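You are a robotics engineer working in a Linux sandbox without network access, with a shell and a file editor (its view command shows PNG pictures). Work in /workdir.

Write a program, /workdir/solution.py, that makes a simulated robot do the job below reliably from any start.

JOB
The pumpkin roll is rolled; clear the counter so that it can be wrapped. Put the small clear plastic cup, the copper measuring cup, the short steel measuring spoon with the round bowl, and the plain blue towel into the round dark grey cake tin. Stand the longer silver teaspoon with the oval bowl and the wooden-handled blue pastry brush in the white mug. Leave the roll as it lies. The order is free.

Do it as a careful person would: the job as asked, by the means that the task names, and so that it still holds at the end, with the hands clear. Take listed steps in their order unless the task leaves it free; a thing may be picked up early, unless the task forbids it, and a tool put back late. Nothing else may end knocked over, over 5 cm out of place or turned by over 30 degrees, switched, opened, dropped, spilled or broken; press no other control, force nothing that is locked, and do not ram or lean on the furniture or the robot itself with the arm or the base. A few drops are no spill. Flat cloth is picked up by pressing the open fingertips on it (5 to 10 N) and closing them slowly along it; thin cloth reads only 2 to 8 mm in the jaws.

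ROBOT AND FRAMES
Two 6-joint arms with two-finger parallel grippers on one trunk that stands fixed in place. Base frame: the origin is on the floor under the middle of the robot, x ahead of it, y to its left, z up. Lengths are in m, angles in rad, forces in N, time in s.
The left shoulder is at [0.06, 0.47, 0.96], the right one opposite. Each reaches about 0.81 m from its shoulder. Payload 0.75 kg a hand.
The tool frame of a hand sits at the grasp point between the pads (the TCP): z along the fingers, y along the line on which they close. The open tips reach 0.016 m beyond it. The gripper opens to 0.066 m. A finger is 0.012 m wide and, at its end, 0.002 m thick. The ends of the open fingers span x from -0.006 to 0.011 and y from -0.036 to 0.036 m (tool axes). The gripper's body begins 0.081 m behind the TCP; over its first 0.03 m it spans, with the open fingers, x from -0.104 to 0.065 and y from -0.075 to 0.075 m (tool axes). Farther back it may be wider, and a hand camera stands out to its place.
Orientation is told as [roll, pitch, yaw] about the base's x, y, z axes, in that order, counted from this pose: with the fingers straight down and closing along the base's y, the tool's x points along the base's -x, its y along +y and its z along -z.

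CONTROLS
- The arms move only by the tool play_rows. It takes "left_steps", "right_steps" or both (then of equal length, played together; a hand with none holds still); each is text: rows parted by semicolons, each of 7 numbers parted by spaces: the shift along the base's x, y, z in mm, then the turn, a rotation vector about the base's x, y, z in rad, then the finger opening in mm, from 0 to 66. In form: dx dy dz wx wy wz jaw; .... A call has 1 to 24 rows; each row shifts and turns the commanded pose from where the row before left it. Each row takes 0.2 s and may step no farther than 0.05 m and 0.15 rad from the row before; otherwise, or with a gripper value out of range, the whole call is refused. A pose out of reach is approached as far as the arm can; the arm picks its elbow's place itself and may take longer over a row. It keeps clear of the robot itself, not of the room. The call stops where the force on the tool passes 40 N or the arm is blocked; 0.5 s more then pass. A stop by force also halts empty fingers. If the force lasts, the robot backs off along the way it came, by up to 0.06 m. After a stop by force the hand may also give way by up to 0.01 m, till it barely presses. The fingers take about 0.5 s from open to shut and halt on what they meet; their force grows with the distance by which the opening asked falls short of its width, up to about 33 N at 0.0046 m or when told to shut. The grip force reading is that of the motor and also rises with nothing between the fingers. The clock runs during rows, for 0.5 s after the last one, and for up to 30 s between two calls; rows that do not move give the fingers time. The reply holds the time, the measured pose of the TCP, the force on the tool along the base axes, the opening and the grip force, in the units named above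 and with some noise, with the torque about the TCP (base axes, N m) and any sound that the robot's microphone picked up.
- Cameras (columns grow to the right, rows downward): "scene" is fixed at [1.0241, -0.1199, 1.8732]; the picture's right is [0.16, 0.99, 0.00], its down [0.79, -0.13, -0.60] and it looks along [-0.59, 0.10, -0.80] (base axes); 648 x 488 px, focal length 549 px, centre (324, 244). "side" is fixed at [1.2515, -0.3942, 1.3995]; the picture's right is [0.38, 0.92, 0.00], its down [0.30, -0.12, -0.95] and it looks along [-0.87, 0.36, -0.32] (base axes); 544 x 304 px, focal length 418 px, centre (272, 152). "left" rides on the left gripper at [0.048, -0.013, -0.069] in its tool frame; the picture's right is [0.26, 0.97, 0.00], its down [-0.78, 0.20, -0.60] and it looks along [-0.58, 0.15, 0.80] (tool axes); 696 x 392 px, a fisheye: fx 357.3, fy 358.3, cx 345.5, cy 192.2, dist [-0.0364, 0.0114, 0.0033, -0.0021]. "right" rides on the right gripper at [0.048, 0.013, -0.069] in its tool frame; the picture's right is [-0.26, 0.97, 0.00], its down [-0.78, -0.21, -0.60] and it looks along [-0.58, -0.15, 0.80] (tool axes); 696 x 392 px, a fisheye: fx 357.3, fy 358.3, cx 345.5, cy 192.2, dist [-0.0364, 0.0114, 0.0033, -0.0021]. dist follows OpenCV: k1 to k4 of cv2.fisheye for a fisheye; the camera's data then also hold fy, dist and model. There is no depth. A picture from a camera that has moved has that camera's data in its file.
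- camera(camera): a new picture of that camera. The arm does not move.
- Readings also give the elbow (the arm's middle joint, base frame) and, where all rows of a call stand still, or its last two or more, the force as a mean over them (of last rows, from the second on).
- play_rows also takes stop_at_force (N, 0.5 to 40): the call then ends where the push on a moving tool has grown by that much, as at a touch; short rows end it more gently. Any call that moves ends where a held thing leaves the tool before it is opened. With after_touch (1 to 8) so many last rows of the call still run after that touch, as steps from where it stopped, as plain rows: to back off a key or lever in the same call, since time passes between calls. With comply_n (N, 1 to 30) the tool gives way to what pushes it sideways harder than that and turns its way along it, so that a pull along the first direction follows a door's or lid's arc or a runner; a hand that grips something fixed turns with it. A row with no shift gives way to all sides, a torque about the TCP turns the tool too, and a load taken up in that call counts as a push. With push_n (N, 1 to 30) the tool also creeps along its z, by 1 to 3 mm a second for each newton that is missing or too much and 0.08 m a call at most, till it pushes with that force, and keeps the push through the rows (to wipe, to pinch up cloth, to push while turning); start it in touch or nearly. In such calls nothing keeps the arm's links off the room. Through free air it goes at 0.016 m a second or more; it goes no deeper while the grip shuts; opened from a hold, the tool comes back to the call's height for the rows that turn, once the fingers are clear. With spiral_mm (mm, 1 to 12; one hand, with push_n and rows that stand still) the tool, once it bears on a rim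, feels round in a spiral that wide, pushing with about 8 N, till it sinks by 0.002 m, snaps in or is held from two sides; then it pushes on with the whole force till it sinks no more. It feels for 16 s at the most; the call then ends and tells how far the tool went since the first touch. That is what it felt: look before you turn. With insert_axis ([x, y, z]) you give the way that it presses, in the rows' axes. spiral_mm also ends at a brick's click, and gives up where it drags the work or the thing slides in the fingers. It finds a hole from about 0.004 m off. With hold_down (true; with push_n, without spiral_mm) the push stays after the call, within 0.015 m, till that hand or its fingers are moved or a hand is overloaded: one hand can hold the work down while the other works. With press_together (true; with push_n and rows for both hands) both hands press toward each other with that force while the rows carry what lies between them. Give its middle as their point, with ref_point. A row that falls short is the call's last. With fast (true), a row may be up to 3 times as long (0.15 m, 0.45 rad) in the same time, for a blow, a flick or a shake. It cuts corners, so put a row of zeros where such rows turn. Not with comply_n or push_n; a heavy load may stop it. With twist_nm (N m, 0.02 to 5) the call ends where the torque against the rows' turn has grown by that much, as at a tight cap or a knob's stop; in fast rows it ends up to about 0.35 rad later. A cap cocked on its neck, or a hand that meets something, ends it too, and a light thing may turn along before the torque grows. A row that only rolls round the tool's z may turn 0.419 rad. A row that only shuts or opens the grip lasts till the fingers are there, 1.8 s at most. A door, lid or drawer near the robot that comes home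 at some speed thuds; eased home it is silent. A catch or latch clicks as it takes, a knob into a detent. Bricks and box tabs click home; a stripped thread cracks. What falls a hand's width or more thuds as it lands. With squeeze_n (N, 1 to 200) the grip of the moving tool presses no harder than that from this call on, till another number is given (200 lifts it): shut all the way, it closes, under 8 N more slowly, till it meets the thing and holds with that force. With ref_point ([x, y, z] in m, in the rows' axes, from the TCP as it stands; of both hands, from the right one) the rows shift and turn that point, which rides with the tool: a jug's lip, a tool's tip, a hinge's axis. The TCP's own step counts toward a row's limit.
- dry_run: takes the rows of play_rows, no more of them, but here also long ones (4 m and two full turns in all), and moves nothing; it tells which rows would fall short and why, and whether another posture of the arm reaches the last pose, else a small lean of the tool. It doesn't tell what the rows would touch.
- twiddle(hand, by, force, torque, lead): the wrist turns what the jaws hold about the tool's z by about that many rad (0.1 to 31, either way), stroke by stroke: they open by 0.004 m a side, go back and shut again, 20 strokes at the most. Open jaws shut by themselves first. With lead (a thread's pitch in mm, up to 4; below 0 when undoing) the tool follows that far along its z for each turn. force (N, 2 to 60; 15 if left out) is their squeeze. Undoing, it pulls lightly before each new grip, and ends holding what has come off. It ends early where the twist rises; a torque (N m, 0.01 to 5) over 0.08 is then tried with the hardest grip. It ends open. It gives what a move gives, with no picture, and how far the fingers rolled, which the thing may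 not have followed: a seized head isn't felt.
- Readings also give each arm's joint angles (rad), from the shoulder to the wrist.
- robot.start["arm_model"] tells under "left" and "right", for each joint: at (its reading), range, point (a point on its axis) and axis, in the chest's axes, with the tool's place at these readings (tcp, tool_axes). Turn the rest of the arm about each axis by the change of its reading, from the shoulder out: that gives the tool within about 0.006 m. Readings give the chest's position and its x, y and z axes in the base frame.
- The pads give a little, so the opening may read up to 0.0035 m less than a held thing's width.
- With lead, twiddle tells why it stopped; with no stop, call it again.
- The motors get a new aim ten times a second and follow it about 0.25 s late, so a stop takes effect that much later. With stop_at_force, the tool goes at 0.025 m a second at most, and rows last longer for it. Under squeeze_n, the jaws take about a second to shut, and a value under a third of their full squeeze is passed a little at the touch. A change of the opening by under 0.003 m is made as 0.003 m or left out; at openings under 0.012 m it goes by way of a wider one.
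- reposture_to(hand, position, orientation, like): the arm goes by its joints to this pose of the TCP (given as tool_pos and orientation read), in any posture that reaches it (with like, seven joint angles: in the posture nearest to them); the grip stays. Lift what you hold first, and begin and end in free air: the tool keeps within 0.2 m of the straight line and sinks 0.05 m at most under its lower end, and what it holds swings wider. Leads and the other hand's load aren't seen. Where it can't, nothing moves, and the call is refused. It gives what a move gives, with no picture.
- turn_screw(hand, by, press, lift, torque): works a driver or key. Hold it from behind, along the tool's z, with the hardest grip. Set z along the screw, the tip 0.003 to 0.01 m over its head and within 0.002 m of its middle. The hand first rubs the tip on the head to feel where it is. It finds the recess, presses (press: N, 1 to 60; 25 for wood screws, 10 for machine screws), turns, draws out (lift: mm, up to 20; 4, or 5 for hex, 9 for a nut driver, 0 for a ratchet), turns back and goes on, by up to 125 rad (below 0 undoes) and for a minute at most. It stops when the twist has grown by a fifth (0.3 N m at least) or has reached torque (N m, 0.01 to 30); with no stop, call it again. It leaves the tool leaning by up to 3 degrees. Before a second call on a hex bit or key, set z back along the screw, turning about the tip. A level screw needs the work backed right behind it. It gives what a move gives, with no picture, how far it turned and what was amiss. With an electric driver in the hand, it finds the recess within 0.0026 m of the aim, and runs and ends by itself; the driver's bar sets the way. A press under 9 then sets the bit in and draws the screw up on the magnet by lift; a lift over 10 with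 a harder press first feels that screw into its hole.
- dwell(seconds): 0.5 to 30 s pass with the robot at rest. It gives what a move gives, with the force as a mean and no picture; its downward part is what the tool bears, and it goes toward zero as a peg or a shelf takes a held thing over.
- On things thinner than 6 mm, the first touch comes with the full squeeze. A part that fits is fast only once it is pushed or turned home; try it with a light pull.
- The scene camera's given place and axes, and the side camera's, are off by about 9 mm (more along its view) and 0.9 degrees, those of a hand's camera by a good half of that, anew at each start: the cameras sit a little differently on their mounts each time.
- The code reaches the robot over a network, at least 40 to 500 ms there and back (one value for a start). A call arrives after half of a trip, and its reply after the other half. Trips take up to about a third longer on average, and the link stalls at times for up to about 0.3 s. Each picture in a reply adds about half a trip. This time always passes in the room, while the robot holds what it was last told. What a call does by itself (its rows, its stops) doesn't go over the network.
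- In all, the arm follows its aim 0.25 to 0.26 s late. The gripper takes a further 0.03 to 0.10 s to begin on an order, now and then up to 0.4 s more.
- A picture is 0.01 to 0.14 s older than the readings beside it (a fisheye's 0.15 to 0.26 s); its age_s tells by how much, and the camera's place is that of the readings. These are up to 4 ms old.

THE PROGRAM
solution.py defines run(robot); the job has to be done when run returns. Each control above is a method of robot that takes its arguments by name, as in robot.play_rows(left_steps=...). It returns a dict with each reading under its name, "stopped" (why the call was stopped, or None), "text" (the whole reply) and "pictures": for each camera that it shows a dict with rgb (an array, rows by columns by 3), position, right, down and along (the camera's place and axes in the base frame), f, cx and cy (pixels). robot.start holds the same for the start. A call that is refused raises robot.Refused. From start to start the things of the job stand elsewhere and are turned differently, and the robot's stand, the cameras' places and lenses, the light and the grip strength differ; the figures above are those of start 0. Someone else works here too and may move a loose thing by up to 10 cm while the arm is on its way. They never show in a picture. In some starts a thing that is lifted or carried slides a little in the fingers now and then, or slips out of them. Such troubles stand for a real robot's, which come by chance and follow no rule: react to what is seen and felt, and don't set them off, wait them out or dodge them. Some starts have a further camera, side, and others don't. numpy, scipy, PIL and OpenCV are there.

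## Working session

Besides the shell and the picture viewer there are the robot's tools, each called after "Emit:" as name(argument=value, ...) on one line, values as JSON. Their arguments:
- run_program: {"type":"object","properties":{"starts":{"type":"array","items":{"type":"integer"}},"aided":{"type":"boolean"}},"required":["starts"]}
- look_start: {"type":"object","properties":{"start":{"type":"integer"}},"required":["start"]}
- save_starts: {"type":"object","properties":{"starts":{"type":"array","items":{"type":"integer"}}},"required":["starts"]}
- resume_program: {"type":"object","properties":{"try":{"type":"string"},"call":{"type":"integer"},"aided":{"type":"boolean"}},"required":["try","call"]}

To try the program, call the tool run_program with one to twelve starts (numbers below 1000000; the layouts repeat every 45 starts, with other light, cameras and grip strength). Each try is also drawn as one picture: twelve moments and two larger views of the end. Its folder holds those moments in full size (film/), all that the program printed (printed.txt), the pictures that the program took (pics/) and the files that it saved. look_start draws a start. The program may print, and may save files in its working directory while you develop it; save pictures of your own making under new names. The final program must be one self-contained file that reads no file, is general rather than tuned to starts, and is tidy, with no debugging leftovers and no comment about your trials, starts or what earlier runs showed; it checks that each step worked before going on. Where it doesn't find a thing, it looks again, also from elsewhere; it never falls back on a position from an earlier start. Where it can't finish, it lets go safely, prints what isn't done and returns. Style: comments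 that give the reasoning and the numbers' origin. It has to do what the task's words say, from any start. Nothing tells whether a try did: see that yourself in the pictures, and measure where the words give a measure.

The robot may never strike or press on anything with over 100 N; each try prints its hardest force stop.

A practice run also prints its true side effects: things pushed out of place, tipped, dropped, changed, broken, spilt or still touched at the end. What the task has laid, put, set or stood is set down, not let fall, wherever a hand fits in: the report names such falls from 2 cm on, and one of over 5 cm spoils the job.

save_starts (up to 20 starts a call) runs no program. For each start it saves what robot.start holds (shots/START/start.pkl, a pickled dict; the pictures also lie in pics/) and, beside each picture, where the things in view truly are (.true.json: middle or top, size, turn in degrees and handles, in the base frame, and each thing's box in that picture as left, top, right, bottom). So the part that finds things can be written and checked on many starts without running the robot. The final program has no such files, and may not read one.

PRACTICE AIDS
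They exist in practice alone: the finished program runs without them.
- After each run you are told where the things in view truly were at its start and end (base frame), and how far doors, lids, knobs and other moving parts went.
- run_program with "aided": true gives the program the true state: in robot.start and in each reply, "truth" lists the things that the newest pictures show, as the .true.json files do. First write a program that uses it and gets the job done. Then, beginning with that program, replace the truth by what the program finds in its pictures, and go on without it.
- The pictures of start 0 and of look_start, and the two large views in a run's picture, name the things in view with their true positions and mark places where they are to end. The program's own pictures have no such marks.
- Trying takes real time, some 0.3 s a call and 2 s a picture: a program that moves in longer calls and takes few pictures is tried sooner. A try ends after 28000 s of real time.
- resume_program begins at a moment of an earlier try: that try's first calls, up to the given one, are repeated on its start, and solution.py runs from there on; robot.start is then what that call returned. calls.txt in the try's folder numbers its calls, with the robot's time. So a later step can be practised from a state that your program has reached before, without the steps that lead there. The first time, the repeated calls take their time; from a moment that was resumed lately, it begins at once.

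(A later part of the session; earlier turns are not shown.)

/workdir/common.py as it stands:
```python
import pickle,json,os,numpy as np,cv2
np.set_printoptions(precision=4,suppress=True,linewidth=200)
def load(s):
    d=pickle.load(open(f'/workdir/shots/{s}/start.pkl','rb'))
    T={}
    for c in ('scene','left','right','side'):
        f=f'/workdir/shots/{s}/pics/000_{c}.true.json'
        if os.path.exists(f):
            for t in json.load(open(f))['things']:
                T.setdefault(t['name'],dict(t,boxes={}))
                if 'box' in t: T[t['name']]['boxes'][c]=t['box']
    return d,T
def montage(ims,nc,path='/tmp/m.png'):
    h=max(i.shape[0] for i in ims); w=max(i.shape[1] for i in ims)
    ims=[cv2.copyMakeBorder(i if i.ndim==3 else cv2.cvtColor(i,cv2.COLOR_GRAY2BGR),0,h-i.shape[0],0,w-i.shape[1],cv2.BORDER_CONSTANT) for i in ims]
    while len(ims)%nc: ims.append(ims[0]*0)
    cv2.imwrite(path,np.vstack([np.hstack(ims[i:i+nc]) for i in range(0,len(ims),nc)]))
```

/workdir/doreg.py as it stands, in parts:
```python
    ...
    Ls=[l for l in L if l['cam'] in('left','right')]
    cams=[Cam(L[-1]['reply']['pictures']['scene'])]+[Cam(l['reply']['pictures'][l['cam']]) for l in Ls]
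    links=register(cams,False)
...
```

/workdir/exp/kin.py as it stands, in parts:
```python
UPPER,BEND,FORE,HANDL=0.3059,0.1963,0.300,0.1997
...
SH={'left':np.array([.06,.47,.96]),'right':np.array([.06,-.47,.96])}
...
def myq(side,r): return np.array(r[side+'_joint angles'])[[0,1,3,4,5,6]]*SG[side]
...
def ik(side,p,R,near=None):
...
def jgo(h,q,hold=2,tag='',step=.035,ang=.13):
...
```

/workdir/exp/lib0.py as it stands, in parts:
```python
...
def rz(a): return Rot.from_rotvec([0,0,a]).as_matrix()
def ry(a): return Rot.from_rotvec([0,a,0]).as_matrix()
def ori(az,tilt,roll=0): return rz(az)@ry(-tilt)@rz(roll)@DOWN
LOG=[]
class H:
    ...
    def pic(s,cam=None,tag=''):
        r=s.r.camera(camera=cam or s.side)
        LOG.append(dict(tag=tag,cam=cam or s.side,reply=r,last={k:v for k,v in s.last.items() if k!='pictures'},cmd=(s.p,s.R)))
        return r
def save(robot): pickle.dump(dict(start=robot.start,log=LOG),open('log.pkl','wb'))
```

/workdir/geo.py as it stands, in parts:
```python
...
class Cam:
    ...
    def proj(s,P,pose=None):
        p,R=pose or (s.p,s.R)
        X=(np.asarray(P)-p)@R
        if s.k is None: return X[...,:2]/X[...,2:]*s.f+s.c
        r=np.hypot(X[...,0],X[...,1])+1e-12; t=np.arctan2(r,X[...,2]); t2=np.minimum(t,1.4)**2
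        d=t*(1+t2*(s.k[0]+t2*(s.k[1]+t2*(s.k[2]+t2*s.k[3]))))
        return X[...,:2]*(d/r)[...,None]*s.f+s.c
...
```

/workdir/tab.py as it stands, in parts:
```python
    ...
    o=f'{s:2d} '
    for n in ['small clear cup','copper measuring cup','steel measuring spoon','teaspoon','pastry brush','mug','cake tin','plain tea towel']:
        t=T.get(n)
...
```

```bash
cd /workdir; cat > fitk.py <<'E'
from common import *
exec(open('exp/lib0.py').read()); exec(open('exp/kin.py').read())
from scipy.optimize import least_squares
def chain(side,q):
    A=rz(q[0]); F=A@ry(q[1]+q[2]); G=F@rz(q[3]); R=G@ry(q[4])@rz(q[5])
    s=SH[side]; e=s+UPPER*(A@ry(q[1]+BEND))[:,2]; w=e+FORE*F[:,2]
    return np.array([s,s,e,w,w,w]),np.array([[0,0,1],A[:,1],A[:,1],F[:,2],G[:,1],R[:,2]]),w+HANDL*R[:,2],R
def grav(side,q):
    P,Ax,t,R=chain(side,q)
    ms=[(0.8,(P[1]+P[2])/2,1),(0.7,(P[2]+P[3])/2,2),(0.9,P[3]+.09*R[:,2]-0.01*R[:,0],5)]
    return np.array([sum(np.cross(c-P[j],[0,0,-9.81*m])@Ax[j] for m,c,k in ms if j<=k) for j in range(6)])
def design(side,l,pic_p,pic_R,terms):
    q=myq(side,l['last']); P,Ax,t,R=chain(side,q)
    J=np.array([np.r_[np.cross(Ax[j],pic_p-P[j]),Ax[j]] for j in range(6)]).T
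    cols={}
    cols['off']=J
    cols['eye']=np.block([[R,np.zeros((3,3))],[np.zeros((3,3)),R]])
    g=grav(side,q)
    cols['sag']=(J*g)[:,1:5]
    cols['lash']=J*np.sign(l['dq'])
    cols['lashg']=(J*np.tanh(g/0.1))[:,3:6]
    cols['err']=J*(q-l['q'])
    cols['gain']=J*q
    K=np.cross(np.eye(3),pic_p-SH[side]).T
    cols['base']=np.block([[np.eye(3),K],[np.zeros((3,3)),np.eye(3)]])
    cols['len']=np.r_[np.array([(P[2]-P[1])/UPPER,(P[3]-P[2])/FORE]).T,np.zeros((3,2))]
    return [cols[k] for k in terms]
SIG=dict(off=.05,eye=np.r_[[.004]*3,[.008]*3],sag=.02,lash=.01,lashg=.01,err=1,gain=.02,base=np.r_[[.005]*3,[.01]*3],len=.004)
def fit(run,terms,show=True):
    D=pickle.load(open(f'runs/{run}/log.pkl','rb')); Ls=[l for l in D['log'] if l['cam'] in('left','right')]
    G=pickle.load(open(f'runs/{run}/reg.pkl','rb'))['poses'][1:]
    A=[];y=[]
    for l,(p,R,p0,R0,n) in zip(Ls,G):
        if n<60: continue
        cs=design(l['cam'],l,p0,R0,terms); M=np.hstack(cs); Z=M*0
        d=p-[.5,0,.91]
        g=np.array([[1,0,0,0,0,0],[0,1,0,0,0,0],[-d[1],d[0],0,0,0,1],[*d,0,0,0]]).T
        A.append(np.hstack([g,M,Z] if l['cam']=='left' else [g,Z,M])); y.append(np.r_[p-p0,Rot.from_matrix(R@R0.T).as_rotvec()])
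    sig=np.concatenate([np.broadcast_to(SIG[k],c.shape[1]) for k,c in zip(terms,cs)]); sig=np.r_[[.02]*4,sig,sig]
    w=np.tile(np.r_[[1/.001]*3,[1/.003]*3],len(A)); A=np.vstack(A); y=np.concatenate(y)
    x=np.linalg.lstsq(np.vstack([A*w[:,None],np.diag(1/sig)]),np.r_[y*w,sig*0],rcond=None)[0]
    r=(y-A@x).reshape(-1,6)
    print(run,terms,'rms mm',(r[:,:3].std(0)*1000).round(2),'deg',np.degrees(r[:,3:].std(0)).round(2),'gauge',x[:4])
    if show:
        i=4
        for side in 'LR':
            for k,c in zip(terms,cs):
                print('   ',side,k,(x[i:i+c.shape[1]]*1000).round(1)); i+=c.shape[1]
if __name__=='__main__':
    runs=['004_start%d'%s for s in (0,3,6,10,13,21)]
    for terms in (['off','eye'],['off','eye','sag'],['off','eye','sag','lash'],['off','eye','sag','lashg'],['off','eye','sag','err'],['off','eye','sag','gain'],['off','eye','sag','base'],['off','eye','sag','len']):
        for r in runs: fit(r,terms,False)
E
python3 fitk.py | cut -c1-150
```

```text
004_start0 ['off', 'eye'] rms mm [0.53 0.53 0.53] deg [0.11 0.09 0.06] gauge [ 0.003   0.0013 -0.0041 -0.0058]
004_start3 ['off', 'eye'] rms mm [0.34 0.36 0.46] deg [0.09 0.05 0.05] gauge [-0.0015 -0.0011  0.0027 -0.0046]
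004_start6 ['off', 'eye'] rms mm [0.49 0.45 0.7 ] deg [0.16 0.08 0.06] gauge [ 0.0039 -0.0053 -0.0242 -0.004 ]
004_start10 ['off', 'eye'] rms mm [0.41 0.41 0.81] deg [0.1  0.06 0.04] gauge [0.0025 0.0041 0.0056 0.0017]
004_start13 ['off', 'eye'] rms mm [0.51 0.32 0.57] deg [0.13 0.07 0.06] gauge [-0.0036 -0.0037 -0.0095 -0.0029]
004_start21 ['off', 'eye'] rms mm [0.39 0.45 0.45] deg [0.07 0.07 0.06] gauge [-0.0015  0.0002  0.0061 -0.0042]
004_start0 ['off', 'eye', 'sag'] rms mm [0.46 0.49 0.45] deg [0.09 0.08 0.05] gauge [ 0.0028  0.0017 -0.0034 -0.0061]
004_start3 ['off', 'eye', 'sag'] rms mm [0.31 0.36 0.41] deg [0.08 0.06 0.04] gauge [-0.0014 -0.0011  0.0024 -0.0046]
004_start6 ['off', 'eye', 'sag'] rms mm [0.48 0.45 0.66] deg [0.14 0.08 0.06] gauge [ 0.004  -0.0053 -0.0244 -0.0042]
004_start10 ['off', 'eye', 'sag'] rms mm [0.41 0.42 0.76] deg [0.09 0.06 0.04] gauge [0.0024 0.0041 0.0055 0.0016]
004_start13 ['off', 'eye', 'sag'] rms mm [0.5  0.33 0.51] deg [0.1  0.07 0.06] gauge [-0.0039 -0.0038 -0.0098 -0.0029]
004_start21 ['off', 'eye', 'sag'] rms mm [0.38 0.46 0.44] deg [0.07 0.06 0.06] gauge [-0.0016  0.0001  0.0058 -0.0042]
004_start0 ['off', 'eye', 'sag', 'lash'] rms mm [0.45 0.48 0.44] deg [0.08 0.08 0.06] gauge [ 0.0028  0.0017 -0.0036 -0.006 ]
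004_start3 ['off', 'eye', 'sag', 'lash'] rms mm [0.3  0.35 0.4 ] deg [0.08 0.05 0.04] gauge [-0.0015 -0.0011  0.0024 -0.0044]
004_start6 ['off', 'eye', 'sag', 'lash'] rms mm [0.48 0.44 0.65] deg [0.14 0.08 0.06] gauge [ 0.0039 -0.0053 -0.0244 -0.0042]
004_start10 ['off', 'eye', 'sag', 'lash'] rms mm [0.39 0.39 0.72] deg [0.09 0.06 0.05] gauge [0.0024 0.0039 0.0052 0.0013]
004_start13 ['off', 'eye', 'sag', 'lash'] rms mm [0.47 0.34 0.48] deg [0.09 0.07 0.06] gauge [-0.0039 -0.0037 -0.0097 -0.0028]
004_start21 ['off', 'eye', 'sag', 'lash'] rms mm [0.36 0.44 0.43] deg [0.06 0.06 0.06] gauge [-0.0017  0.0001  0.0057 -0.004 ]
004_start0 ['off', 'eye', 'sag', 'lashg'] rms mm [0.46 0.49 0.45] deg [0.08 0.08 0.05] gauge [ 0.0028  0.0018 -0.0034 -0.0062]
004_start3 ['off', 'eye', 'sag', 'lashg'] rms mm [0.31 0.35 0.4 ] deg [0.08 0.06 0.04] gauge [-0.0014 -0.0011  0.0024 -0.0048]
004_start6 ['off', 'eye', 'sag', 'lashg'] rms mm [0.48 0.45 0.66] deg [0.14 0.08 0.06] gauge [ 0.004  -0.0053 -0.0244 -0.0043]
004_start10 ['off', 'eye', 'sag', 'lashg'] rms mm [0.43 0.41 0.75] deg [0.09 0.06 0.04] gauge [0.0024 0.0041 0.0055 0.0016]
004_start13 ['off', 'eye', 'sag', 'lashg'] rms mm [0.5  0.33 0.51] deg [0.1  0.07 0.06] gauge [-0.004  -0.0038 -0.0098 -0.0029]
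004_start21 ['off', 'eye', 'sag', 'lashg'] rms mm [0.38 0.46 0.43] deg [0.06 0.06 0.06] gauge [-0.0016  0.0001  0.0057 -0.0042]
004_start0 ['off', 'eye', 'sag', 'err'] rms mm [0.45 0.47 0.44] deg [0.08 0.08 0.05] gauge [ 0.0028  0.0017 -0.0036 -0.0062]
004_start3 ['off', 'eye', 'sag', 'err'] rms mm [0.31 0.36 0.37] deg [0.08 0.05 0.04] gauge [-0.0015 -0.0011  0.0023 -0.0047]
004_start6 ['off', 'eye', 'sag', 'err'] rms mm [0.46 0.42 0.64] deg [0.14 0.08 0.06] gauge [ 0.0039 -0.0054 -0.0248 -0.0045]
004_start10 ['off', 'eye', 'sag', 'err'] rms mm [0.44 0.4  0.59] deg [0.08 0.07 0.04] gauge [0.0024 0.0039 0.0052 0.0022]
004_start13 ['off', 'eye', 'sag', 'err'] rms mm [0.49 0.32 0.48] deg [0.1  0.07 0.06] gauge [-0.0039 -0.0037 -0.0096 -0.0028]
004_start21 ['off', 'eye', 'sag', 'err'] rms mm [0.37 0.44 0.41] deg [0.07 0.05 0.06] gauge [-0.0016 -0.      0.0056 -0.0043]
004_start0 ['off', 'eye', 'sag', 'gain'] rms mm [0.42 0.48 0.42] deg [0.09 0.08 0.05] gauge [ 0.0031  0.0018 -0.0032 -0.006 ]
004_start3 ['off', 'eye', 'sag', 'gain'] rms mm [0.3  0.34 0.38] deg [0.08 0.05 0.05] gauge [-0.0014 -0.0009  0.0028 -0.0045]
004_start6 ['off', 'eye', 'sag', 'gain'] rms mm [0.43 0.43 0.65] deg [0.14 0.08 0.07] gauge [ 0.0039 -0.0049 -0.0239 -0.0044]
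004_start10 ['off', 'eye', 'sag', 'gain'] rms mm [0.37 0.38 0.74] deg [0.08 0.06 0.05] gauge [0.0023 0.0039 0.0051 0.001 ]
004_start13 ['off', 'eye', 'sag', 'gain'] rms mm [0.47 0.33 0.48] deg [0.09 0.07 0.06] gauge [-0.0038 -0.0035 -0.0096 -0.0036]
004_start21 ['off', 'eye', 'sag', 'gain'] rms mm [0.37 0.43 0.41] deg [0.06 0.06 0.05] gauge [-0.0015  0.0003  0.006  -0.0034]
004_start0 ['off', 'eye', 'sag', 'base'] rms mm [0.22 0.26 0.39] deg [0.05 0.05 0.03] gauge [ 0.0028  0.0014 -0.0039 -0.0104]
004_start3 ['off', 'eye', 'sag', 'base'] rms mm [0.28 0.31 0.3 ] deg [0.05 0.04 0.03] gauge [-0.002  -0.0014  0.0027 -0.0054]
004_start6 ['off', 'eye', 'sag', 'base'] rms mm [0.45 0.38 0.38] deg [0.05 0.07 0.05] gauge [ 0.0021 -0.0036 -0.0195 -0.0032]
004_start10 ['off', 'eye', 'sag', 'base'] rms mm [0.29 0.24 0.31] deg [0.03 0.05 0.03] gauge [0.0032 0.0043 0.0033 0.0028]
004_start13 ['off', 'eye', 'sag', 'base'] rms mm [0.39 0.33 0.39] deg [0.04 0.06 0.06] gauge [-0.0022 -0.0029 -0.0082 -0.004 ]
004_start21 ['off', 'eye', 'sag', 'base'] rms mm [0.29 0.33 0.33] deg [0.05 0.04 0.03] gauge [-0.0007  0.0004  0.0043 -0.0066]
004_start0 ['off', 'eye', 'sag', 'len'] rms mm [0.25 0.31 0.41] deg [0.07 0.06 0.04] gauge [ 0.0054  0.002  -0.0019 -0.0038]
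004_start3 ['off', 'eye', 'sag', 'len'] rms mm [0.31 0.31 0.33] deg [0.08 0.05 0.04] gauge [-0.0005 -0.0015  0.0018 -0.0037]
004_start6 ['off', 'eye', 'sag', 'len'] rms mm [0.47 0.4  0.66] deg [0.14 0.09 0.06] gauge [ 0.0044 -0.006  -0.0254 -0.0035]
004_start10 ['off', 'eye', 'sag', 'len'] rms mm [0.33 0.32 0.73] deg [0.08 0.05 0.04] gauge [ 0.0011  0.0053  0.0067 -0.0009]
004_start13 ['off', 'eye', 'sag', 'len'] rms mm [0.45 0.32 0.51] deg [0.1  0.07 0.06] gauge [-0.0038 -0.0044 -0.0105 -0.0021]
004_start21 ['off', 'eye', 'sag', 'len'] rms mm [0.31 0.37 0.42] deg [0.07 0.05 0.04] gauge [ 0.0003 -0.0002  0.0052 -0.0024]
```

```bash
cd /workdir; python3 - <<'E'
from fitk import *
runs=['004_start%d'%s for s in (0,3,6,10,13,21)]
for r in runs: fit(r,['off','eye','sag','base','len'],True)
print()
for r in runs:
  D=pickle.load(open(f'runs/{r}/log.pkl','rb'))
  for side in ('left','right'):
    Ls=[l for l in D['log'] if l['cam']==side]
    E=np.array([myq(side,l['last'])-l['q'] for l in Ls]); dq=np.array([l['dq'] for l in Ls]); g=np.array([grav(side,l['q']) for l in Ls])
    o=''
    for j in range(6):
        k=(abs(dq[:,j])>.06)&(abs(E).max(1)<.08)
        A=np.c_[np.sign(dq[k,j]),g[k,j]+1e-9]; x=np.linalg.lstsq(A,E[k,j],rcond=1e-4)[0]
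        o+=' | %5.1f %5.1f r%4.1f'%(x[0]*1000,x[1]*1000,(E[k,j]-A@x).std()*1000)
    print(r[4:],side[0],o)
E
```

```text
004_start0 ['off', 'eye', 'sag', 'base', 'len'] rms mm [0.22 0.25 0.38] deg [0.05 0.05 0.03] gauge [ 0.0035  0.0017 -0.0035 -0.0091]
    L off [ 15.3   6.4  -3.  -51.8  27.7 -28.3]
    L eye [ 1.  -0.6 -3.1  1.   1.3 -0.7]
    L sag [-0.1  1.1 -4.  -2. ]
    L base [ 0.3  1.7  0.2 -2.8 -5.3  0.6]
    L len [-0.1 -0.5]
    R off [-10.2   0.9   0.9  37.9  25.9  -5.1]
    R eye [ 1.8  1.6 -4.2  0.1  1.4 -0.4]
    R sag [-0.1 -0.6  1.4 -0. ]
    R base [-0.1 -1.6  0.2  3.3  1.4 -0.4]
    R len [-0.6 -0.7]
004_start3 ['off', 'eye', 'sag', 'base', 'len'] rms mm [0.28 0.31 0.29] deg [0.05 0.04 0.03] gauge [-0.0019 -0.0011  0.0029 -0.0057]
    L off [  1.1  -4.9 -18.6  -0.4 -18.2  16.7]
    L eye [ 0.1 -0.6 -6.4  8.   7.8  0.6]
    L sag [ 0.1  4.7 -2.5 -6.7]
    L base [-0.2  0.7 -0.3  0.1  5.2  0. ]
    L len [ 0.6 -0.4]
    R off [ -6.2   1.5  -0.3  24.7 -24.   15.9]
    R eye [-2.8  4.4  0.  -3.1 -4.  -0.6]
    R sag [-0.2  0.9 -0.1 -3.1]
    R base [ 0.1 -0.8  1.   0.2 -0.2 -0.2]
    R len [ 0.2 -0.5]
004_start6 ['off', 'eye', 'sag', 'base', 'len'] rms mm [0.44 0.37 0.39] deg [0.05 0.06 0.05] gauge [ 0.0019 -0.0037 -0.0196 -0.0035]
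    L off [ -9.4 -15.5 -10.1  34.3  46.2 -49.8]
    L eye [ 7.9  0.3 -7.2 -6.1  7.4 -1.7]
    L sag [ 0.3  2.1 -1.5 -3.9]
    L base [ 1.3 -0.6 -0.1  2.6 14.9 -0.4]
    L len [-0.2  0.1]
    R off [ 15.4  -2.4  -4.6 -51.5  40.3 -48.4]
    R eye [-5.3 -7.2  5.9 -2.4  9.7 -0.2]
    R sag [ 0.1  0.5  1.5 -2.8]
    R base [-1.2  0.3  0.7 -0.3  3.9  0.6]
    R len [-0.6  0.8]
004_start10 ['off', 'eye', 'sag', 'base', 'len'] rms mm [0.29 0.23 0.3 ] deg [0.03 0.05 0.03] gauge [0.003  0.0046 0.0036 0.0019]
    L off [-16.5   4.8   5.3  35.5  -0.7 -16.9]
    L eye [-0.7 -2.1  0.7  1.8 -9.9  0. ]
    L sag [ 0.  -0.7 -1.   0.4]
    L base [-0.3 -0.4 -0.   3.6 -7.3 -0.7]
    L len [0.6 0.2]
    R off [-1.4 -1.3 -6.3 -7.1 35.2  9.6]
    R eye [ 2.9  1.3 -0.6  5.2  1.8  0.1]
    R sag [ 0.1  0.9 -0.1 -2.2]
    R base [ 0.5  0.7 -0.6 -0.4  1.1 -0.1]
    R len [-0.2 -0.1]
004_start13 ['off', 'eye', 'sag', 'base', 'len'] rms mm [0.39 0.32 0.39] deg [0.04 0.06 0.06] gauge [-0.0016 -0.0033 -0.0087 -0.0024]
    L off [ 15.4   7.4 -13.6 -24.6  14.5   8.8]
    L eye [ 7.5 -1.   0.7  4.7 -2.7 -0. ]
    L sag [ 0.5  3.  -3.1 -1.8]
    L base [ 0.7  0.1 -0.1 -2.2 -8.2  0.6]
    L len [-1.2 -0.2]
    R off [-12.2   8.2  -6.3  55.6 -22.9 -25.2]
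    R eye [-5.   1.  -1.6 -5.4 -6.7 -1.1]
    R sag [ 0.2  1.6 -1.5 -1.3]
    R base [ -0.8  -0.3  -0.4   2.6 -10.4  -0.5]
    R len [-0.5  0.1]
004_start21 ['off', 'eye', 'sag', 'base', 'len'] rms mm [0.29 0.33 0.33] deg [0.05 0.04 0.03] gauge [-0.      0.0004  0.0044 -0.0052]
    L off [  6.4   1.6   3.1 -13.3  -2.   65.8]
    L eye [-1.6  0.   1.8 -1.4 -5.4  1.8]
    L sag [ 0.1 -0.1 -0.6 -2.3]
    L base [-0.3  1.  -0.3  1.3 -4.3  0.3]
    L len [-0.5 -0.4]
    R off [-12.6   8.1  -3.4  49.3   2.9 -41.2]
    R eye [ 0.2  2.5 -3.  -6.6 -7.3 -1.5]
    R sag [-0.  -0.2  0.1  0.4]
    R base [ 0.3 -0.9 -0.4  5.9 -5.2 -0.5]
    R len [-0.4 -0.6]

start0 l  |  -0.5   0.0 r 8.9 | -18.9   2.6 r 6.9 |  -6.0  -3.7 r13.2 |  -9.0 -10.5 r16.7 |  -0.0  76.1 r18.8 |  -6.9 214.8 r11.0
start0 r  |  -1.1  -0.0 r 2.6 | -20.2   2.6 r12.7 | -13.0   0.7 r18.4 |  -2.5  30.8 r 9.6 |  -5.5  18.9 r16.1 |  -6.5 244.2 r 8.0
start3 l  |  -1.0  -0.0 r 9.3 | -15.1   2.7 r 9.6 |  -3.5  -2.7 r16.7 | -15.7 -17.9 r14.7 |   3.0  76.1 r13.1 |   4.3  18.6 r12.0
start3 r  |  -4.6  -0.0 r 3.3 | -15.3   2.8 r12.2 |  -7.3  -0.5 r23.2 |  -7.3  21.8 r 8.7 | -12.5  16.5 r13.9 |  -0.4 174.3 r 7.9
start6 l  |  -2.7  -0.0 r 6.1 | -18.5   2.8 r 4.8 |  -9.7  -0.4 r 7.7 |  -8.5  13.7 r15.9 |  -3.5  37.8 r 7.3 |  -0.9 237.5 r11.8
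start6 r  |  -5.0  -0.0 r 5.1 | -16.0   2.6 r12.0 |  -8.1  -2.8 r21.1 | -11.1  29.9 r15.7 |  -5.2  43.0 r21.1 |  -1.6 332.4 r14.2
start10 l  |   1.8   0.0 r 5.8 | -16.3   2.3 r 8.0 |  -6.9  -1.5 r17.8 |  -3.2  28.1 r18.8 |  -0.6  54.8 r18.1 |  -3.3 289.4 r15.4
start10 r  |  -1.7   0.0 r 2.6 | -18.8   3.3 r 8.5 |  -8.8  -0.7 r15.5 |  -2.4  45.5 r10.9 |  -7.4  13.0 r 8.8 |  -1.0 281.5 r 8.6
start13 l  |  -3.1   0.0 r 9.7 | -13.5   2.0 r11.8 |  -1.9  -2.3 r19.0 |  -0.6 -21.7 r14.5 |  -1.7  65.5 r18.6 |  -1.6  94.2 r10.8
start13 r  |  -0.7  -0.0 r 6.8 | -13.6   0.5 r 9.2 |  -5.4   1.4 r15.5 |  -6.7  -3.3 r18.5 |   5.5  42.4 r13.5 |  -2.8 294.8 r14.3
start21 l  |  -2.5   0.0 r 3.3 | -17.7   2.7 r10.6 |  -5.0   1.0 r19.9 |  -4.9  31.1 r 7.6 |  -0.1  16.2 r13.6 |  -1.4 193.9 r 6.3
start21 r  |  -2.5  -0.0 r 5.6 | -17.6   2.0 r 9.0 | -10.2  -2.2 r17.3 | -14.0  16.4 r17.2 |  -6.8  61.9 r18.9 |  -2.7 489.2 r13.5
```

```bash
cd /workdir; python3 - <<'E'
from common import *
from geo import *
ims=[]
for s in (0,3,6,10,13,21):
    D=pickle.load(open(f'runs/004_start{s}/log.pkl','rb')); Ls=[l for l in D['log'] if l['cam'] in('left','right')]
    T={t['name']:t for t in D['start']['truth']}
    c0=np.array(T['small clear cup']['centre'])
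    sc=[]
    for l in Ls:
        c=Cam(l['reply']['pictures'][l['cam']]); uv=c.proj(c0)
        sc.append(np.linalg.norm((uv-[345,130])*[1,1])+1000*np.linalg.norm(c.p-c0))
    for side,k in (('left',2),('right',1)):
        for i in [i for i in np.argsort(sc) if Ls[i]['cam']==side][:k]:
            im=Ls[i]['reply']['pictures'][side]['rgb'][:,:,::-1].copy(); cv2.putText(im,f'{s} {side}',(5,380),0,.7,(0,255,0),2); ims.append(im)
montage(ims,3)
E
```

```text
(no output)
```

View /tmp/m.png

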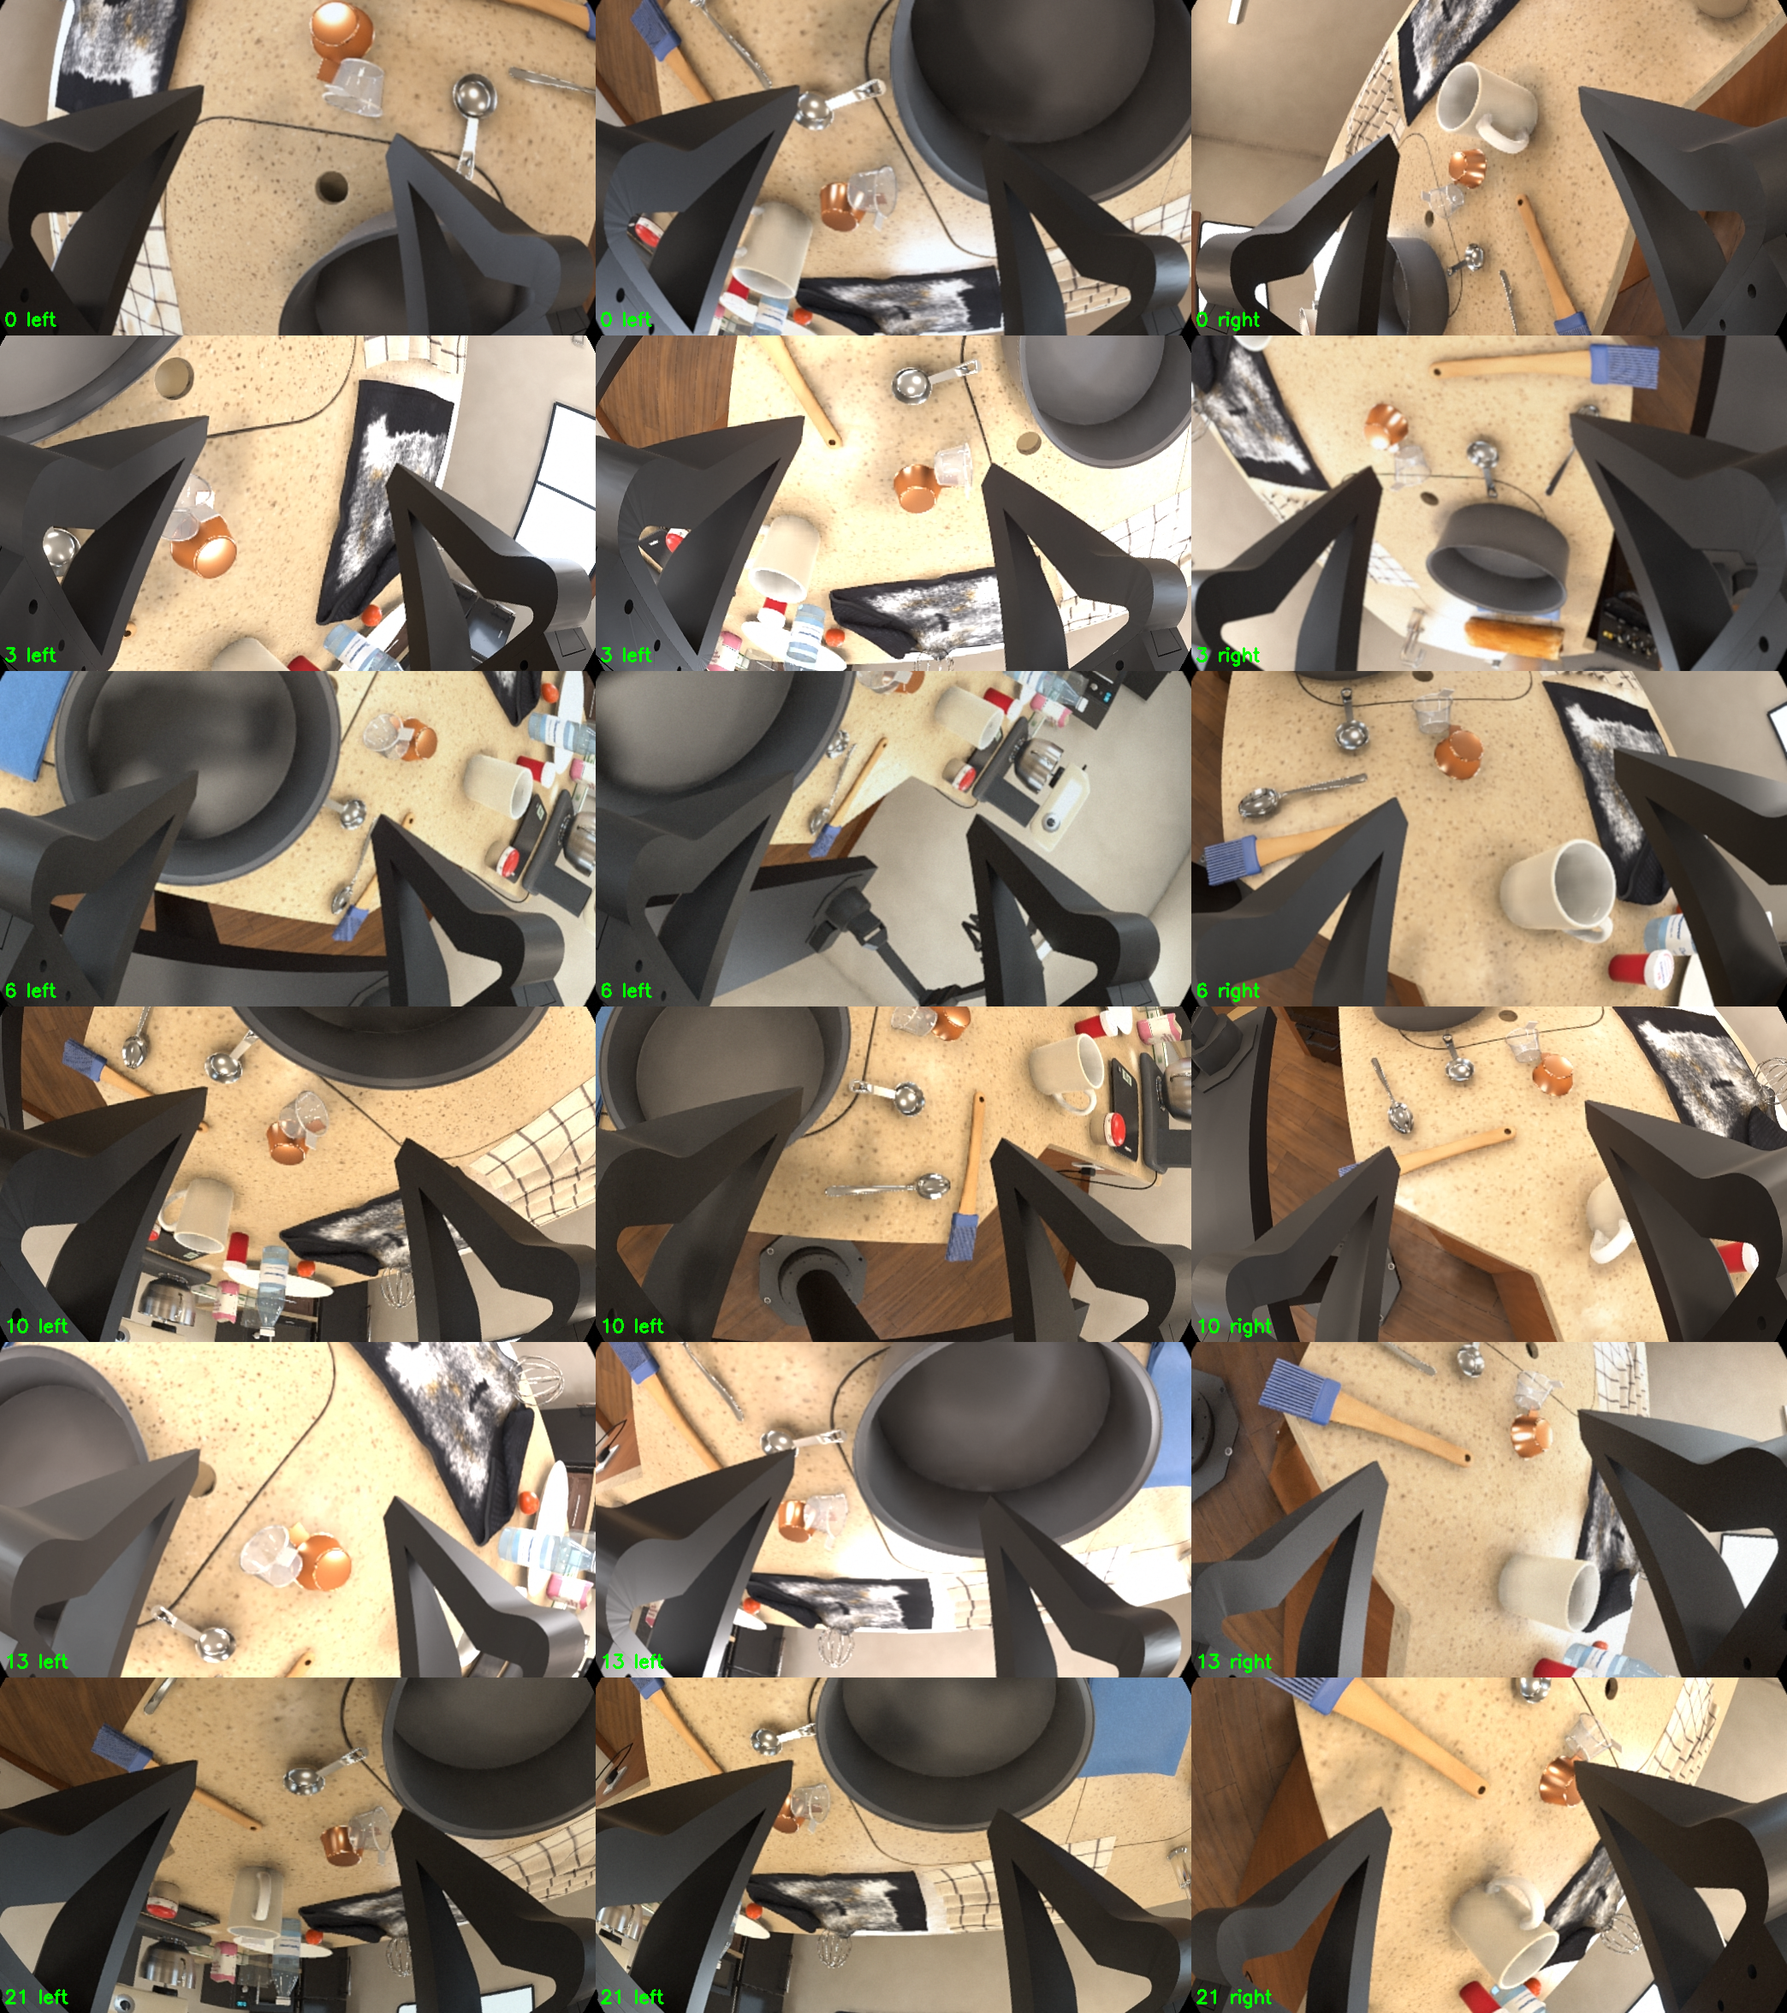

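```bash
cd /workdir; sed -i "s/        if h.last\['stopped'\] or len(h.last\['text'\].split('\\\\n'))>20: print(h.last\['text'\])/        if h.last['stopped']: print(h.last['text'])/" exp/kin.py; grep -n "stopped" exp/kin.py; cat > exp/e3.py <<'E'
import builtins
_f=open('out.txt','w')
def print(*a,**k): builtins.print(*a,file=_f,flush=True)
def run(robot):
    D=np.radians; hs={}
    for side in ('left','right'):
        h=H(robot,side); h.q=myq(side,robot.start); hs[side]=h
        h.home=ik(side,np.array([.30,.42 if side=='left' else -.40,1.17]),ori(0,0))
        jgo(h,h.home)
    L,R=hs['left'],hs['right']
    ramps=[]
    for h,p,Rr in ((L,[.53,.10,1.08],ori(-.65,D(35))),(R,[.40,-.05,1.08],ori(.6,D(20)))):
        q0=ik(h.side,np.array(p),Rr); jgo(h,q0)
        h.pic(tag='exp'); h.pic(tag='exp'); robot.dwell(seconds=2); h.pic(tag='exp')
        rec=[]
        for k in list(range(0,6))+list(range(6,-6,-1))+list(range(-6,7,2))+[0,-6,0,6]:
            q=q0+k*.01*np.array([1,1,-1,1,1,1]); jgo(h,q,hold=0); a=myq(h.side,h.last); F=h.last[h.side+'_force']
            b=myq(h.side,robot.dwell(seconds=.5))
            rec.append(np.r_[k,(a-q)*1000,(b-q)*1000,F])
        ramps.append(np.array(rec))
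        jgo(h,h.home)
    pickle.dump(ramps,open('ramps.pkl','wb'))
    # close-ups of the left gripper from the right camera
    jgo(R,ik('right',np.array([.36,-.12,1.13]),ori(D(75),D(50))))
    for roll in (0,.8,1.57,2.3,-.8,-1.57):
        jgo(L,ik('left',np.array([.40,.10,1.10]),ori(0,0,roll-.6))); R.pic(tag='grip'); LOG[-1]['other']=myq('left',L.last)
    jgo(L,L.home); jgo(R,R.home)
    # touch
    T={t['name']:t for t in robot.start['truth']}
    off=np.array(T['cake tin']['centre'])-[.505,.3,.947]
    jgo(L,ik('left',np.array([.40,.17,1.05])+off,ori(-.6,0)))
    jgo(L,ik('left',np.array([.40,.17,.96])+off,ori(-.6,0)))
    r=robot.play_rows(left_steps='0 0 -10 0 0 0 66;'*6,stop_at_force=8); print(r['text'])
    for rows in ['0 0 0 0 0 0 66']+['0 0 -4 0 0 0 66']*3+['0 0 4 0 0 0 66']*8:
        r=robot.play_rows(left_steps=rows); print(rows,r['left_tool_pos'],r['left_force'],r['stopped'])
    r=robot.play_rows(left_steps='0 0 30 0 0 0 66;'*2);  print(r['left_tool_pos'],r['left_force'],r['stopped'])
    r=robot.play_rows(left_steps='0 0 -5 0 0 0 66;'*6);  print(r['left_tool_pos'],r['left_force'],r['stopped'])
    save(robot)
E
cat exp/lib0.py exp/kin.py exp/e3.py > solution.py
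```

```text
32:        if h.last['stopped']: print(h.last['text'])
```

Emit:
run_program(starts=[4,13], aided=true)

```text
start 4: the program crashed; ended at 143 s after 131 calls; force stops 0; side effects: none; picture: runs/005_start4/film.png
truly, at the start (base frame, m): small clear cup middle [0.545, 0.167, 0.936], turned 132.0 degrees; cake tin middle [0.455, 0.35, 0.947], turned 90.0 degrees; copper measuring cup middle [0.568, 0.129, 0.925], turned 78.0 degrees; steel measuring spoon middle [0.45, 0.184, 0.917], turned 90.0 degrees; plain tea towel middle [0.469, 0.56, 0.912], its own corners [[0.571, 0.479, 0.91], [0.572, 0.485, 0.912], [0.564, 0.483, 0.914], [0.562, 0.481, 0.916]], 26% lying open; teaspoon middle [0.35, 0.13, 0.917], turned -180.0 degrees; mug middle [0.578, -0.095, 0.957], turned -95.0 degrees; pastry brush middle [0.435, 0.028, 0.916], turned -15.0 degrees; stand mixer speed dial middle [0.575, -0.617, 1.198], turned to 0.0 degrees (shut 0.0, open 120.0); dial middle [0.51, -0.26, 0.958], turned to 0.0 degrees (shut 0.0, open 355.0); kitchen timer middle [0.51, -0.26, 0.927], turned 100.0 degrees; kitchen scale middle [0.59, -0.41, 0.919], turned 90.0 degrees; stand mixer head middle [0.649, -0.69, 1.196], turned to -0.0 degrees (shut 0.0, open 50.0); stand mixer middle [0.66, -0.69, 1.022], turned 90.0 degrees; left sink cover middle [0.57, 0.357, 0.903], turned 90.0 degrees
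truly, at the end (base frame, m): small clear cup middle [0.545, 0.167, 0.936], turned 132.0 degrees; cake tin middle [0.455, 0.35, 0.947], turned 90.0 degrees; copper measuring cup middle [0.568, 0.129, 0.925], turned 78.0 degrees; steel measuring spoon middle [0.45, 0.184, 0.917], turned 90.0 degrees; plain tea towel middle [0.469, 0.56, 0.912], its own corners [[0.571, 0.479, 0.91], [0.572, 0.485, 0.912], [0.564, 0.483, 0.914], [0.562, 0.481, 0.916]], 26% lying open; teaspoon middle [0.35, 0.13, 0.917], turned -180.0 degrees; mug middle [0.578, -0.095, 0.957], turned -95.0 degrees; pastry brush middle [0.435, 0.028, 0.916], turned -15.0 degrees; dial middle [0.51, -0.26, 0.958], turned to 0.0 degrees (shut 0.0, open 355.0); kitchen timer middle [0.51, -0.26, 0.927], turned 100.0 degrees; pill vial cap middle [0.7, -0.2, 0.984], turned 90.0 degrees; left sink cover middle [0.57, 0.357, 0.903], turned 90.0 degrees; red pill vial middle [0.7, -0.2, 0.949], turned 90.0 degrees; kitchen scale middle [0.59, -0.41, 0.919], turned 90.0 degrees; pumpkin roll middle [0.48, 0.731, 0.945]; kitchen scale tare button middle [0.676, -0.355, 0.929], slid to -0.0 (shut 0.0, open 0.002)
truly, parts that move: stand mixer speed dial turns from 0 (shut) to 120 (open) degrees: 0 at the start, 0 to 0 on the way, 0 at the end; dial turns from 0 (shut) to 355 (open) degrees: 0 at the start, 0 to 0 on the way, 0 at the end; stand mixer head turns from 0 (shut) to 50 (open) degrees: -0 at the start, -0 to -0 on the way, -0 at the end; kitchen scale tare button slides from 0 (shut) to 2 (open) mm: -0 at the start, -0 to -0 on the way, -0 at the end
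Traceback (most recent call last):
  File "solution.py", line 95, in run
    jgo(L,ik('left',np.array([.40,.10,1.10]),ori(0,0,roll-.6))); R.pic(tag='grip'); LOG[-1]['other']=myq('left',L.last)
    ~~~^^^^^^^^^^^^^^^^^^^^^^^^^^^^^^^^^^^^^^^^^^^^^^^^^^^^^^^^
  File "solution.py", line 59, in jgo
    P=[fk(h.side,q0+(q-q0)*k/n) for k in range(n+1)]
                     ~^~~
TypeError: unsupported operand type(s) for -: 'NoneType' and 'float'

start 13: the program crashed; ended at 148 s after 131 calls; force stops 0; side effects: none; picture: runs/005_start13/film.png
truly, at the start (base frame, m): small clear cup middle [0.595, 0.068, 0.936], turned 132.0 degrees; cake tin middle [0.505, 0.25, 0.947], turned 90.0 degrees; copper measuring cup middle [0.618, 0.029, 0.925], turned 78.0 degrees; steel measuring spoon middle [0.5, 0.084, 0.917], turned 90.0 degrees; plain tea towel middle [0.519, 0.46, 0.912], its own corners [[0.621, 0.379, 0.91], [0.622, 0.385, 0.912], [0.614, 0.384, 0.914], [0.612, 0.381, 0.916]], 26% lying open; teaspoon middle [0.4, 0.03, 0.917], turned -180.0 degrees; mug middle [0.665, -0.164, 0.957], turned -17.0 degrees; pastry brush middle [0.43, -0.04, 0.916], turned -180.0 degrees
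truly, at the end (base frame, m): small clear cup middle [0.595, 0.068, 0.936], turned 132.0 degrees; cake tin middle [0.505, 0.25, 0.947], turned 90.0 degrees; copper measuring cup middle [0.618, 0.029, 0.925], turned 78.0 degrees; steel measuring spoon middle [0.5, 0.084, 0.917], turned 90.0 degrees; plain tea towel middle [0.519, 0.46, 0.912], its own corners [[0.621, 0.379, 0.91], [0.622, 0.385, 0.912], [0.614, 0.384, 0.914], [0.612, 0.381, 0.916]], 26% lying open; teaspoon middle [0.4, 0.03, 0.917], turned -180.0 degrees; mug middle [0.665, -0.164, 0.957], turned -17.0 degrees; pastry brush middle [0.43, -0.04, 0.916], turned -180.0 degrees; dial middle [0.56, -0.36, 0.958], turned to 0.0 degrees (shut 0.0, open 355.0); kitchen timer middle [0.56, -0.36, 0.927], turned 100.0 degrees; pumpkin roll middle [0.53, 0.632, 0.945]; right sink cover middle [0.619, 0.553, 0.903], turned 90.0 degrees; left sink cover middle [0.619, 0.257, 0.903], turned 90.0 degrees
truly, parts that move: dial turns from 0 (shut) to 355 (open) degrees: 0 at the start, 0 to 0 on the way, 0 at the end
Traceback (most recent call last):
  File "solution.py", line 95, in run
    jgo(L,ik('left',np.array([.40,.10,1.10]),ori(0,0,roll-.6))); R.pic(tag='grip'); LOG[-1]['other']=myq('left',L.last)
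    ~~~^^^^^^^^^^^^^^^^^^^^^^^^^^^^^^^^^^^^^^^^^^^^^^^^^^^^^^^^
  File "solution.py", line 59, in jgo
    P=[fk(h.side,q0+(q-q0)*k/n) for k in range(n+1)]
                     ~^~~
TypeError: unsupported operand type(s) for -: 'NoneType' and 'float'
```

```bash
cd /workdir; python3 - <<'E'
from common import *
R=pickle.load(open('runs/005_start4/ramps.pkl','rb'))
R2=pickle.load(open('runs/005_start13/ramps.pkl','rb'))
for r,s in zip(R[0],R2[1]): print('%3d'%r[0],'|',*['%3d'%x for x in r[1:7]],'|',*['%3d'%x for x in r[7:13]],'|',*['%3d'%x for x in r[13:]],'||',*['%3d'%x for x in s[1:7]],'|',*['%3d'%x for x in s[7:13]])
s=open('exp/e3.py').read()
a=s.index('    ramps=[]'); b=s.index('    # close-ups')
s=s[:a]+s[b:]
s=s.replace("np.array([.40,.10,1.10]),ori(0,0,roll-.6)","np.array([.38,.12,1.10]),ori(-.8,0.2,roll)").replace("np.array([.36,-.12,1.13]),ori(D(75),D(50))","np.array([.36,-.12,1.13]),ori(D(85),D(55))")
open('exp/e3.py','w').write(s)
import glob
for st in (4,13):
  print([ (f[-13:-4],cv2.imread(f).mean().round(1)) for f in sorted(glob.glob(f'runs/005_start{st}/pics/*t.png'))])
E
cat exp/lib0.py exp/kin.py exp/e3.py > solution.py
```

```text
  0 |  12  -9  22 -25  -1  16 |  12  -9  20 -25  -1  16 | -11  10  -4 ||  -4 -10  12  14   3  -8 |  -4  -8  12  14   3  -8
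  1 |   6 -10  19 -25  -4  13 |   6  -6  14 -25   0  13 | -18  13 -10 ||  -6 -11  15   8  -2  -8 |  -6  -9  14   8   0  -8
  2 |   4 -13  22 -26  -9  13 |   4 -13  22 -26  -9  13 | -10   8  -2 ||  -9 -12  18   8  -3  -7 |  -9 -10  18  10  -3  -7
  3 |   0 -23  32 -15 -15   7 |   1 -21  34 -15 -15   7 |  -3   1   1 ||  -8 -12  18  12  -3 -14 |  -8 -12  16  12  -3 -14
  4 |   3 -21  41 -23 -18  13 |   5 -17  34 -23 -10  14 | -16  11  -8 ||  -9 -13  23  13  -8 -13 |  -9 -13  21  13  -8 -13
  5 |   6 -19  37 -23 -14  11 |   6 -17  37 -23 -14  11 | -20  12  -8 || -11 -18  29  13 -12 -11 | -11 -18  29  13 -11  -9
  6 |   6 -18  38 -28 -17  15 |   6 -18  36 -28 -17  15 | -20  12  -8 ||  -8 -14  25   8  -5  -7 |  -8 -14  23   8  -3  -7
  5 |   9  -8  23 -16  -7  18 |   9  -8  24 -16  -7  18 |   6  -2   5 ||  -4  -4  13  18   6  -4 |  -5  -4  13  18   6  -4
  4 |  10   1  23 -18  -8  18 |  10   1  25 -20 -10  20 |  11  -8   6 ||  -6   5  23  20  -8  -6 |  -8   5  24  20  -9  -8
  3 |   8  11  15 -17   0  14 |   8  11  15 -17   0  14 |   0   1  -3 ||  -5  15  16  21  -1  -9 |  -5  15  18  21  -1  -9
  2 |   9  21  15 -21   0  20 |   8  21  17 -21  -2  17 |  19 -12   7 ||  -3  22  13  20  -2  -7 |  -3  22  15  20  -2  -9
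  1 |   7  29  11 -14   4  13 |   7  29  11 -14   2  13 |  15 -11   3 ||  -4  28   5  23   6 -11 |  -4  28   5  23   6 -11
  0 |   9  32   6 -15   3  20 |   9  29   9 -15   2  20 |  21 -16   6 ||  -2  29  -1  18   7  -7 |  -2  28   2  18   3 -10
 -1 |   6  35   5 -13   5  16 |   6  32  10 -13   0  14 |  22 -16   7 ||  -3  31   0  21   6 -11 |  -3  29   0  21   5 -11
 -2 |   8  26  19 -16  -4  13 |   8  23  24 -19  -9  15 |  20 -16   6 ||  -3  29   0  19   8  -9 |  -3  25   3  19   4  -9
 -3 |  11  27  16 -23  -1  23 |  11  27  16 -23  -1  23 |  20 -15   7 ||  -2  26   1  23   7 -10 |  -4  26   3  23   5 -10
 -4 |   8  30  11 -20   3  19 |   8  29  13 -20   1  19 |  20 -16   7 ||  -6  22  11  23  -1 -12 |  -6  22  12  23  -3 -14
 -5 |   8  23  22 -15  -5  15 |   8  23  22 -17  -5  15 |  18 -15   6 ||  -7  20  13  22  -1 -14 |  -7  18  15  17  -1 -12
 -6 |  13  22  23 -21  -2  22 |  11  21  24 -21  -4  22 |  19 -16   8 ||  -5  23   6  24   2 -11 |  -7  23   6  24   1 -13
 -4 |   5   1  34 -22 -10  11 |   5   1  32 -22  -8  12 |  -8   6  -7 ||  -8   3  26   9  -8 -12 |  -6   1  25   9  -8 -10
 -2 |   2 -18  38 -17 -12   8 |   6 -18  36 -19 -12  12 | -16  12  -8 ||  -7 -12  20  13   0 -11 |  -7 -12  20  13   0  -9
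  0 |   3 -16  30 -22  -8   7 |   3 -16  30 -20  -8   9 | -16  13  -9 ||  -6 -20  37  11 -11 -14 |  -6 -20  35  11 -11 -12
  2 |   9 -16  28 -30  -7  22 |   9 -15  26 -30  -7  22 | -15  11  -8 ||  -7 -30  53  10 -21  -7 |  -7 -30  53  10 -19  -7
  4 |   5 -10  21 -27  -8  14 |   7 -10  21 -27  -8  16 | -16  10  -6 ||  -6 -27  50   9 -22 -10 |  -4 -25  49   9 -22 -10
  6 |   8 -16  29 -28  -7  15 |   8 -13  24 -28  -3  15 | -18  12  -7 ||  -7 -26  48  10 -22  -7 |  -7 -24  46  12 -21  -7
  0 |  10  27  16 -16  -3  21 |  10  25  20 -16  -4  20 |  21 -15   7 ||  -2  28   4  18   2  -8 |  -4  26   7  18   2 -10
 -6 |   6  29  10 -14   0  18 |   6  28  16 -16  -2  18 |  19 -16   6 ||  -4  32 -12  24  16 -13 |  -5  28  -5  24   9 -15
  0 |   5 -14  36 -22 -18  13 |   5 -12  32 -22 -18  13 | -17  12  -8 ||  -6 -24  40   9 -11 -12 |  -6 -22  33  11  -6 -12
  6 |   0 -13  33 -19 -17   5 |   0 -13  31 -15 -16   5 | -18  13  -8 ||  -5 -23  37   8 -12  -9 |  -5 -19  32  10 -10  -9
[('/000_left', np.float64(106.4)), ('000_right', np.float64(74.0)), ('/005_left', np.float64(111.2)), ('/006_left', np.float64(109.1)), ('/008_left', np.float64(98.3)), ('080_right', np.float64(115.5)), ('081_right', np.float64(113.7)), ('084_right', np.float64(104.1))]
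[('/000_left', np.float64(125.0)), ('000_right', np.float64(103.6)), ('/005_left', np.float64(171.1)), ('/006_left', np.float64(156.5)), ('/009_left', np.float64(161.8)), ('081_right', np.float64(132.6)), ('082_right', np.float64(128.8)), ('085_right', np.float64(131.8))]
```

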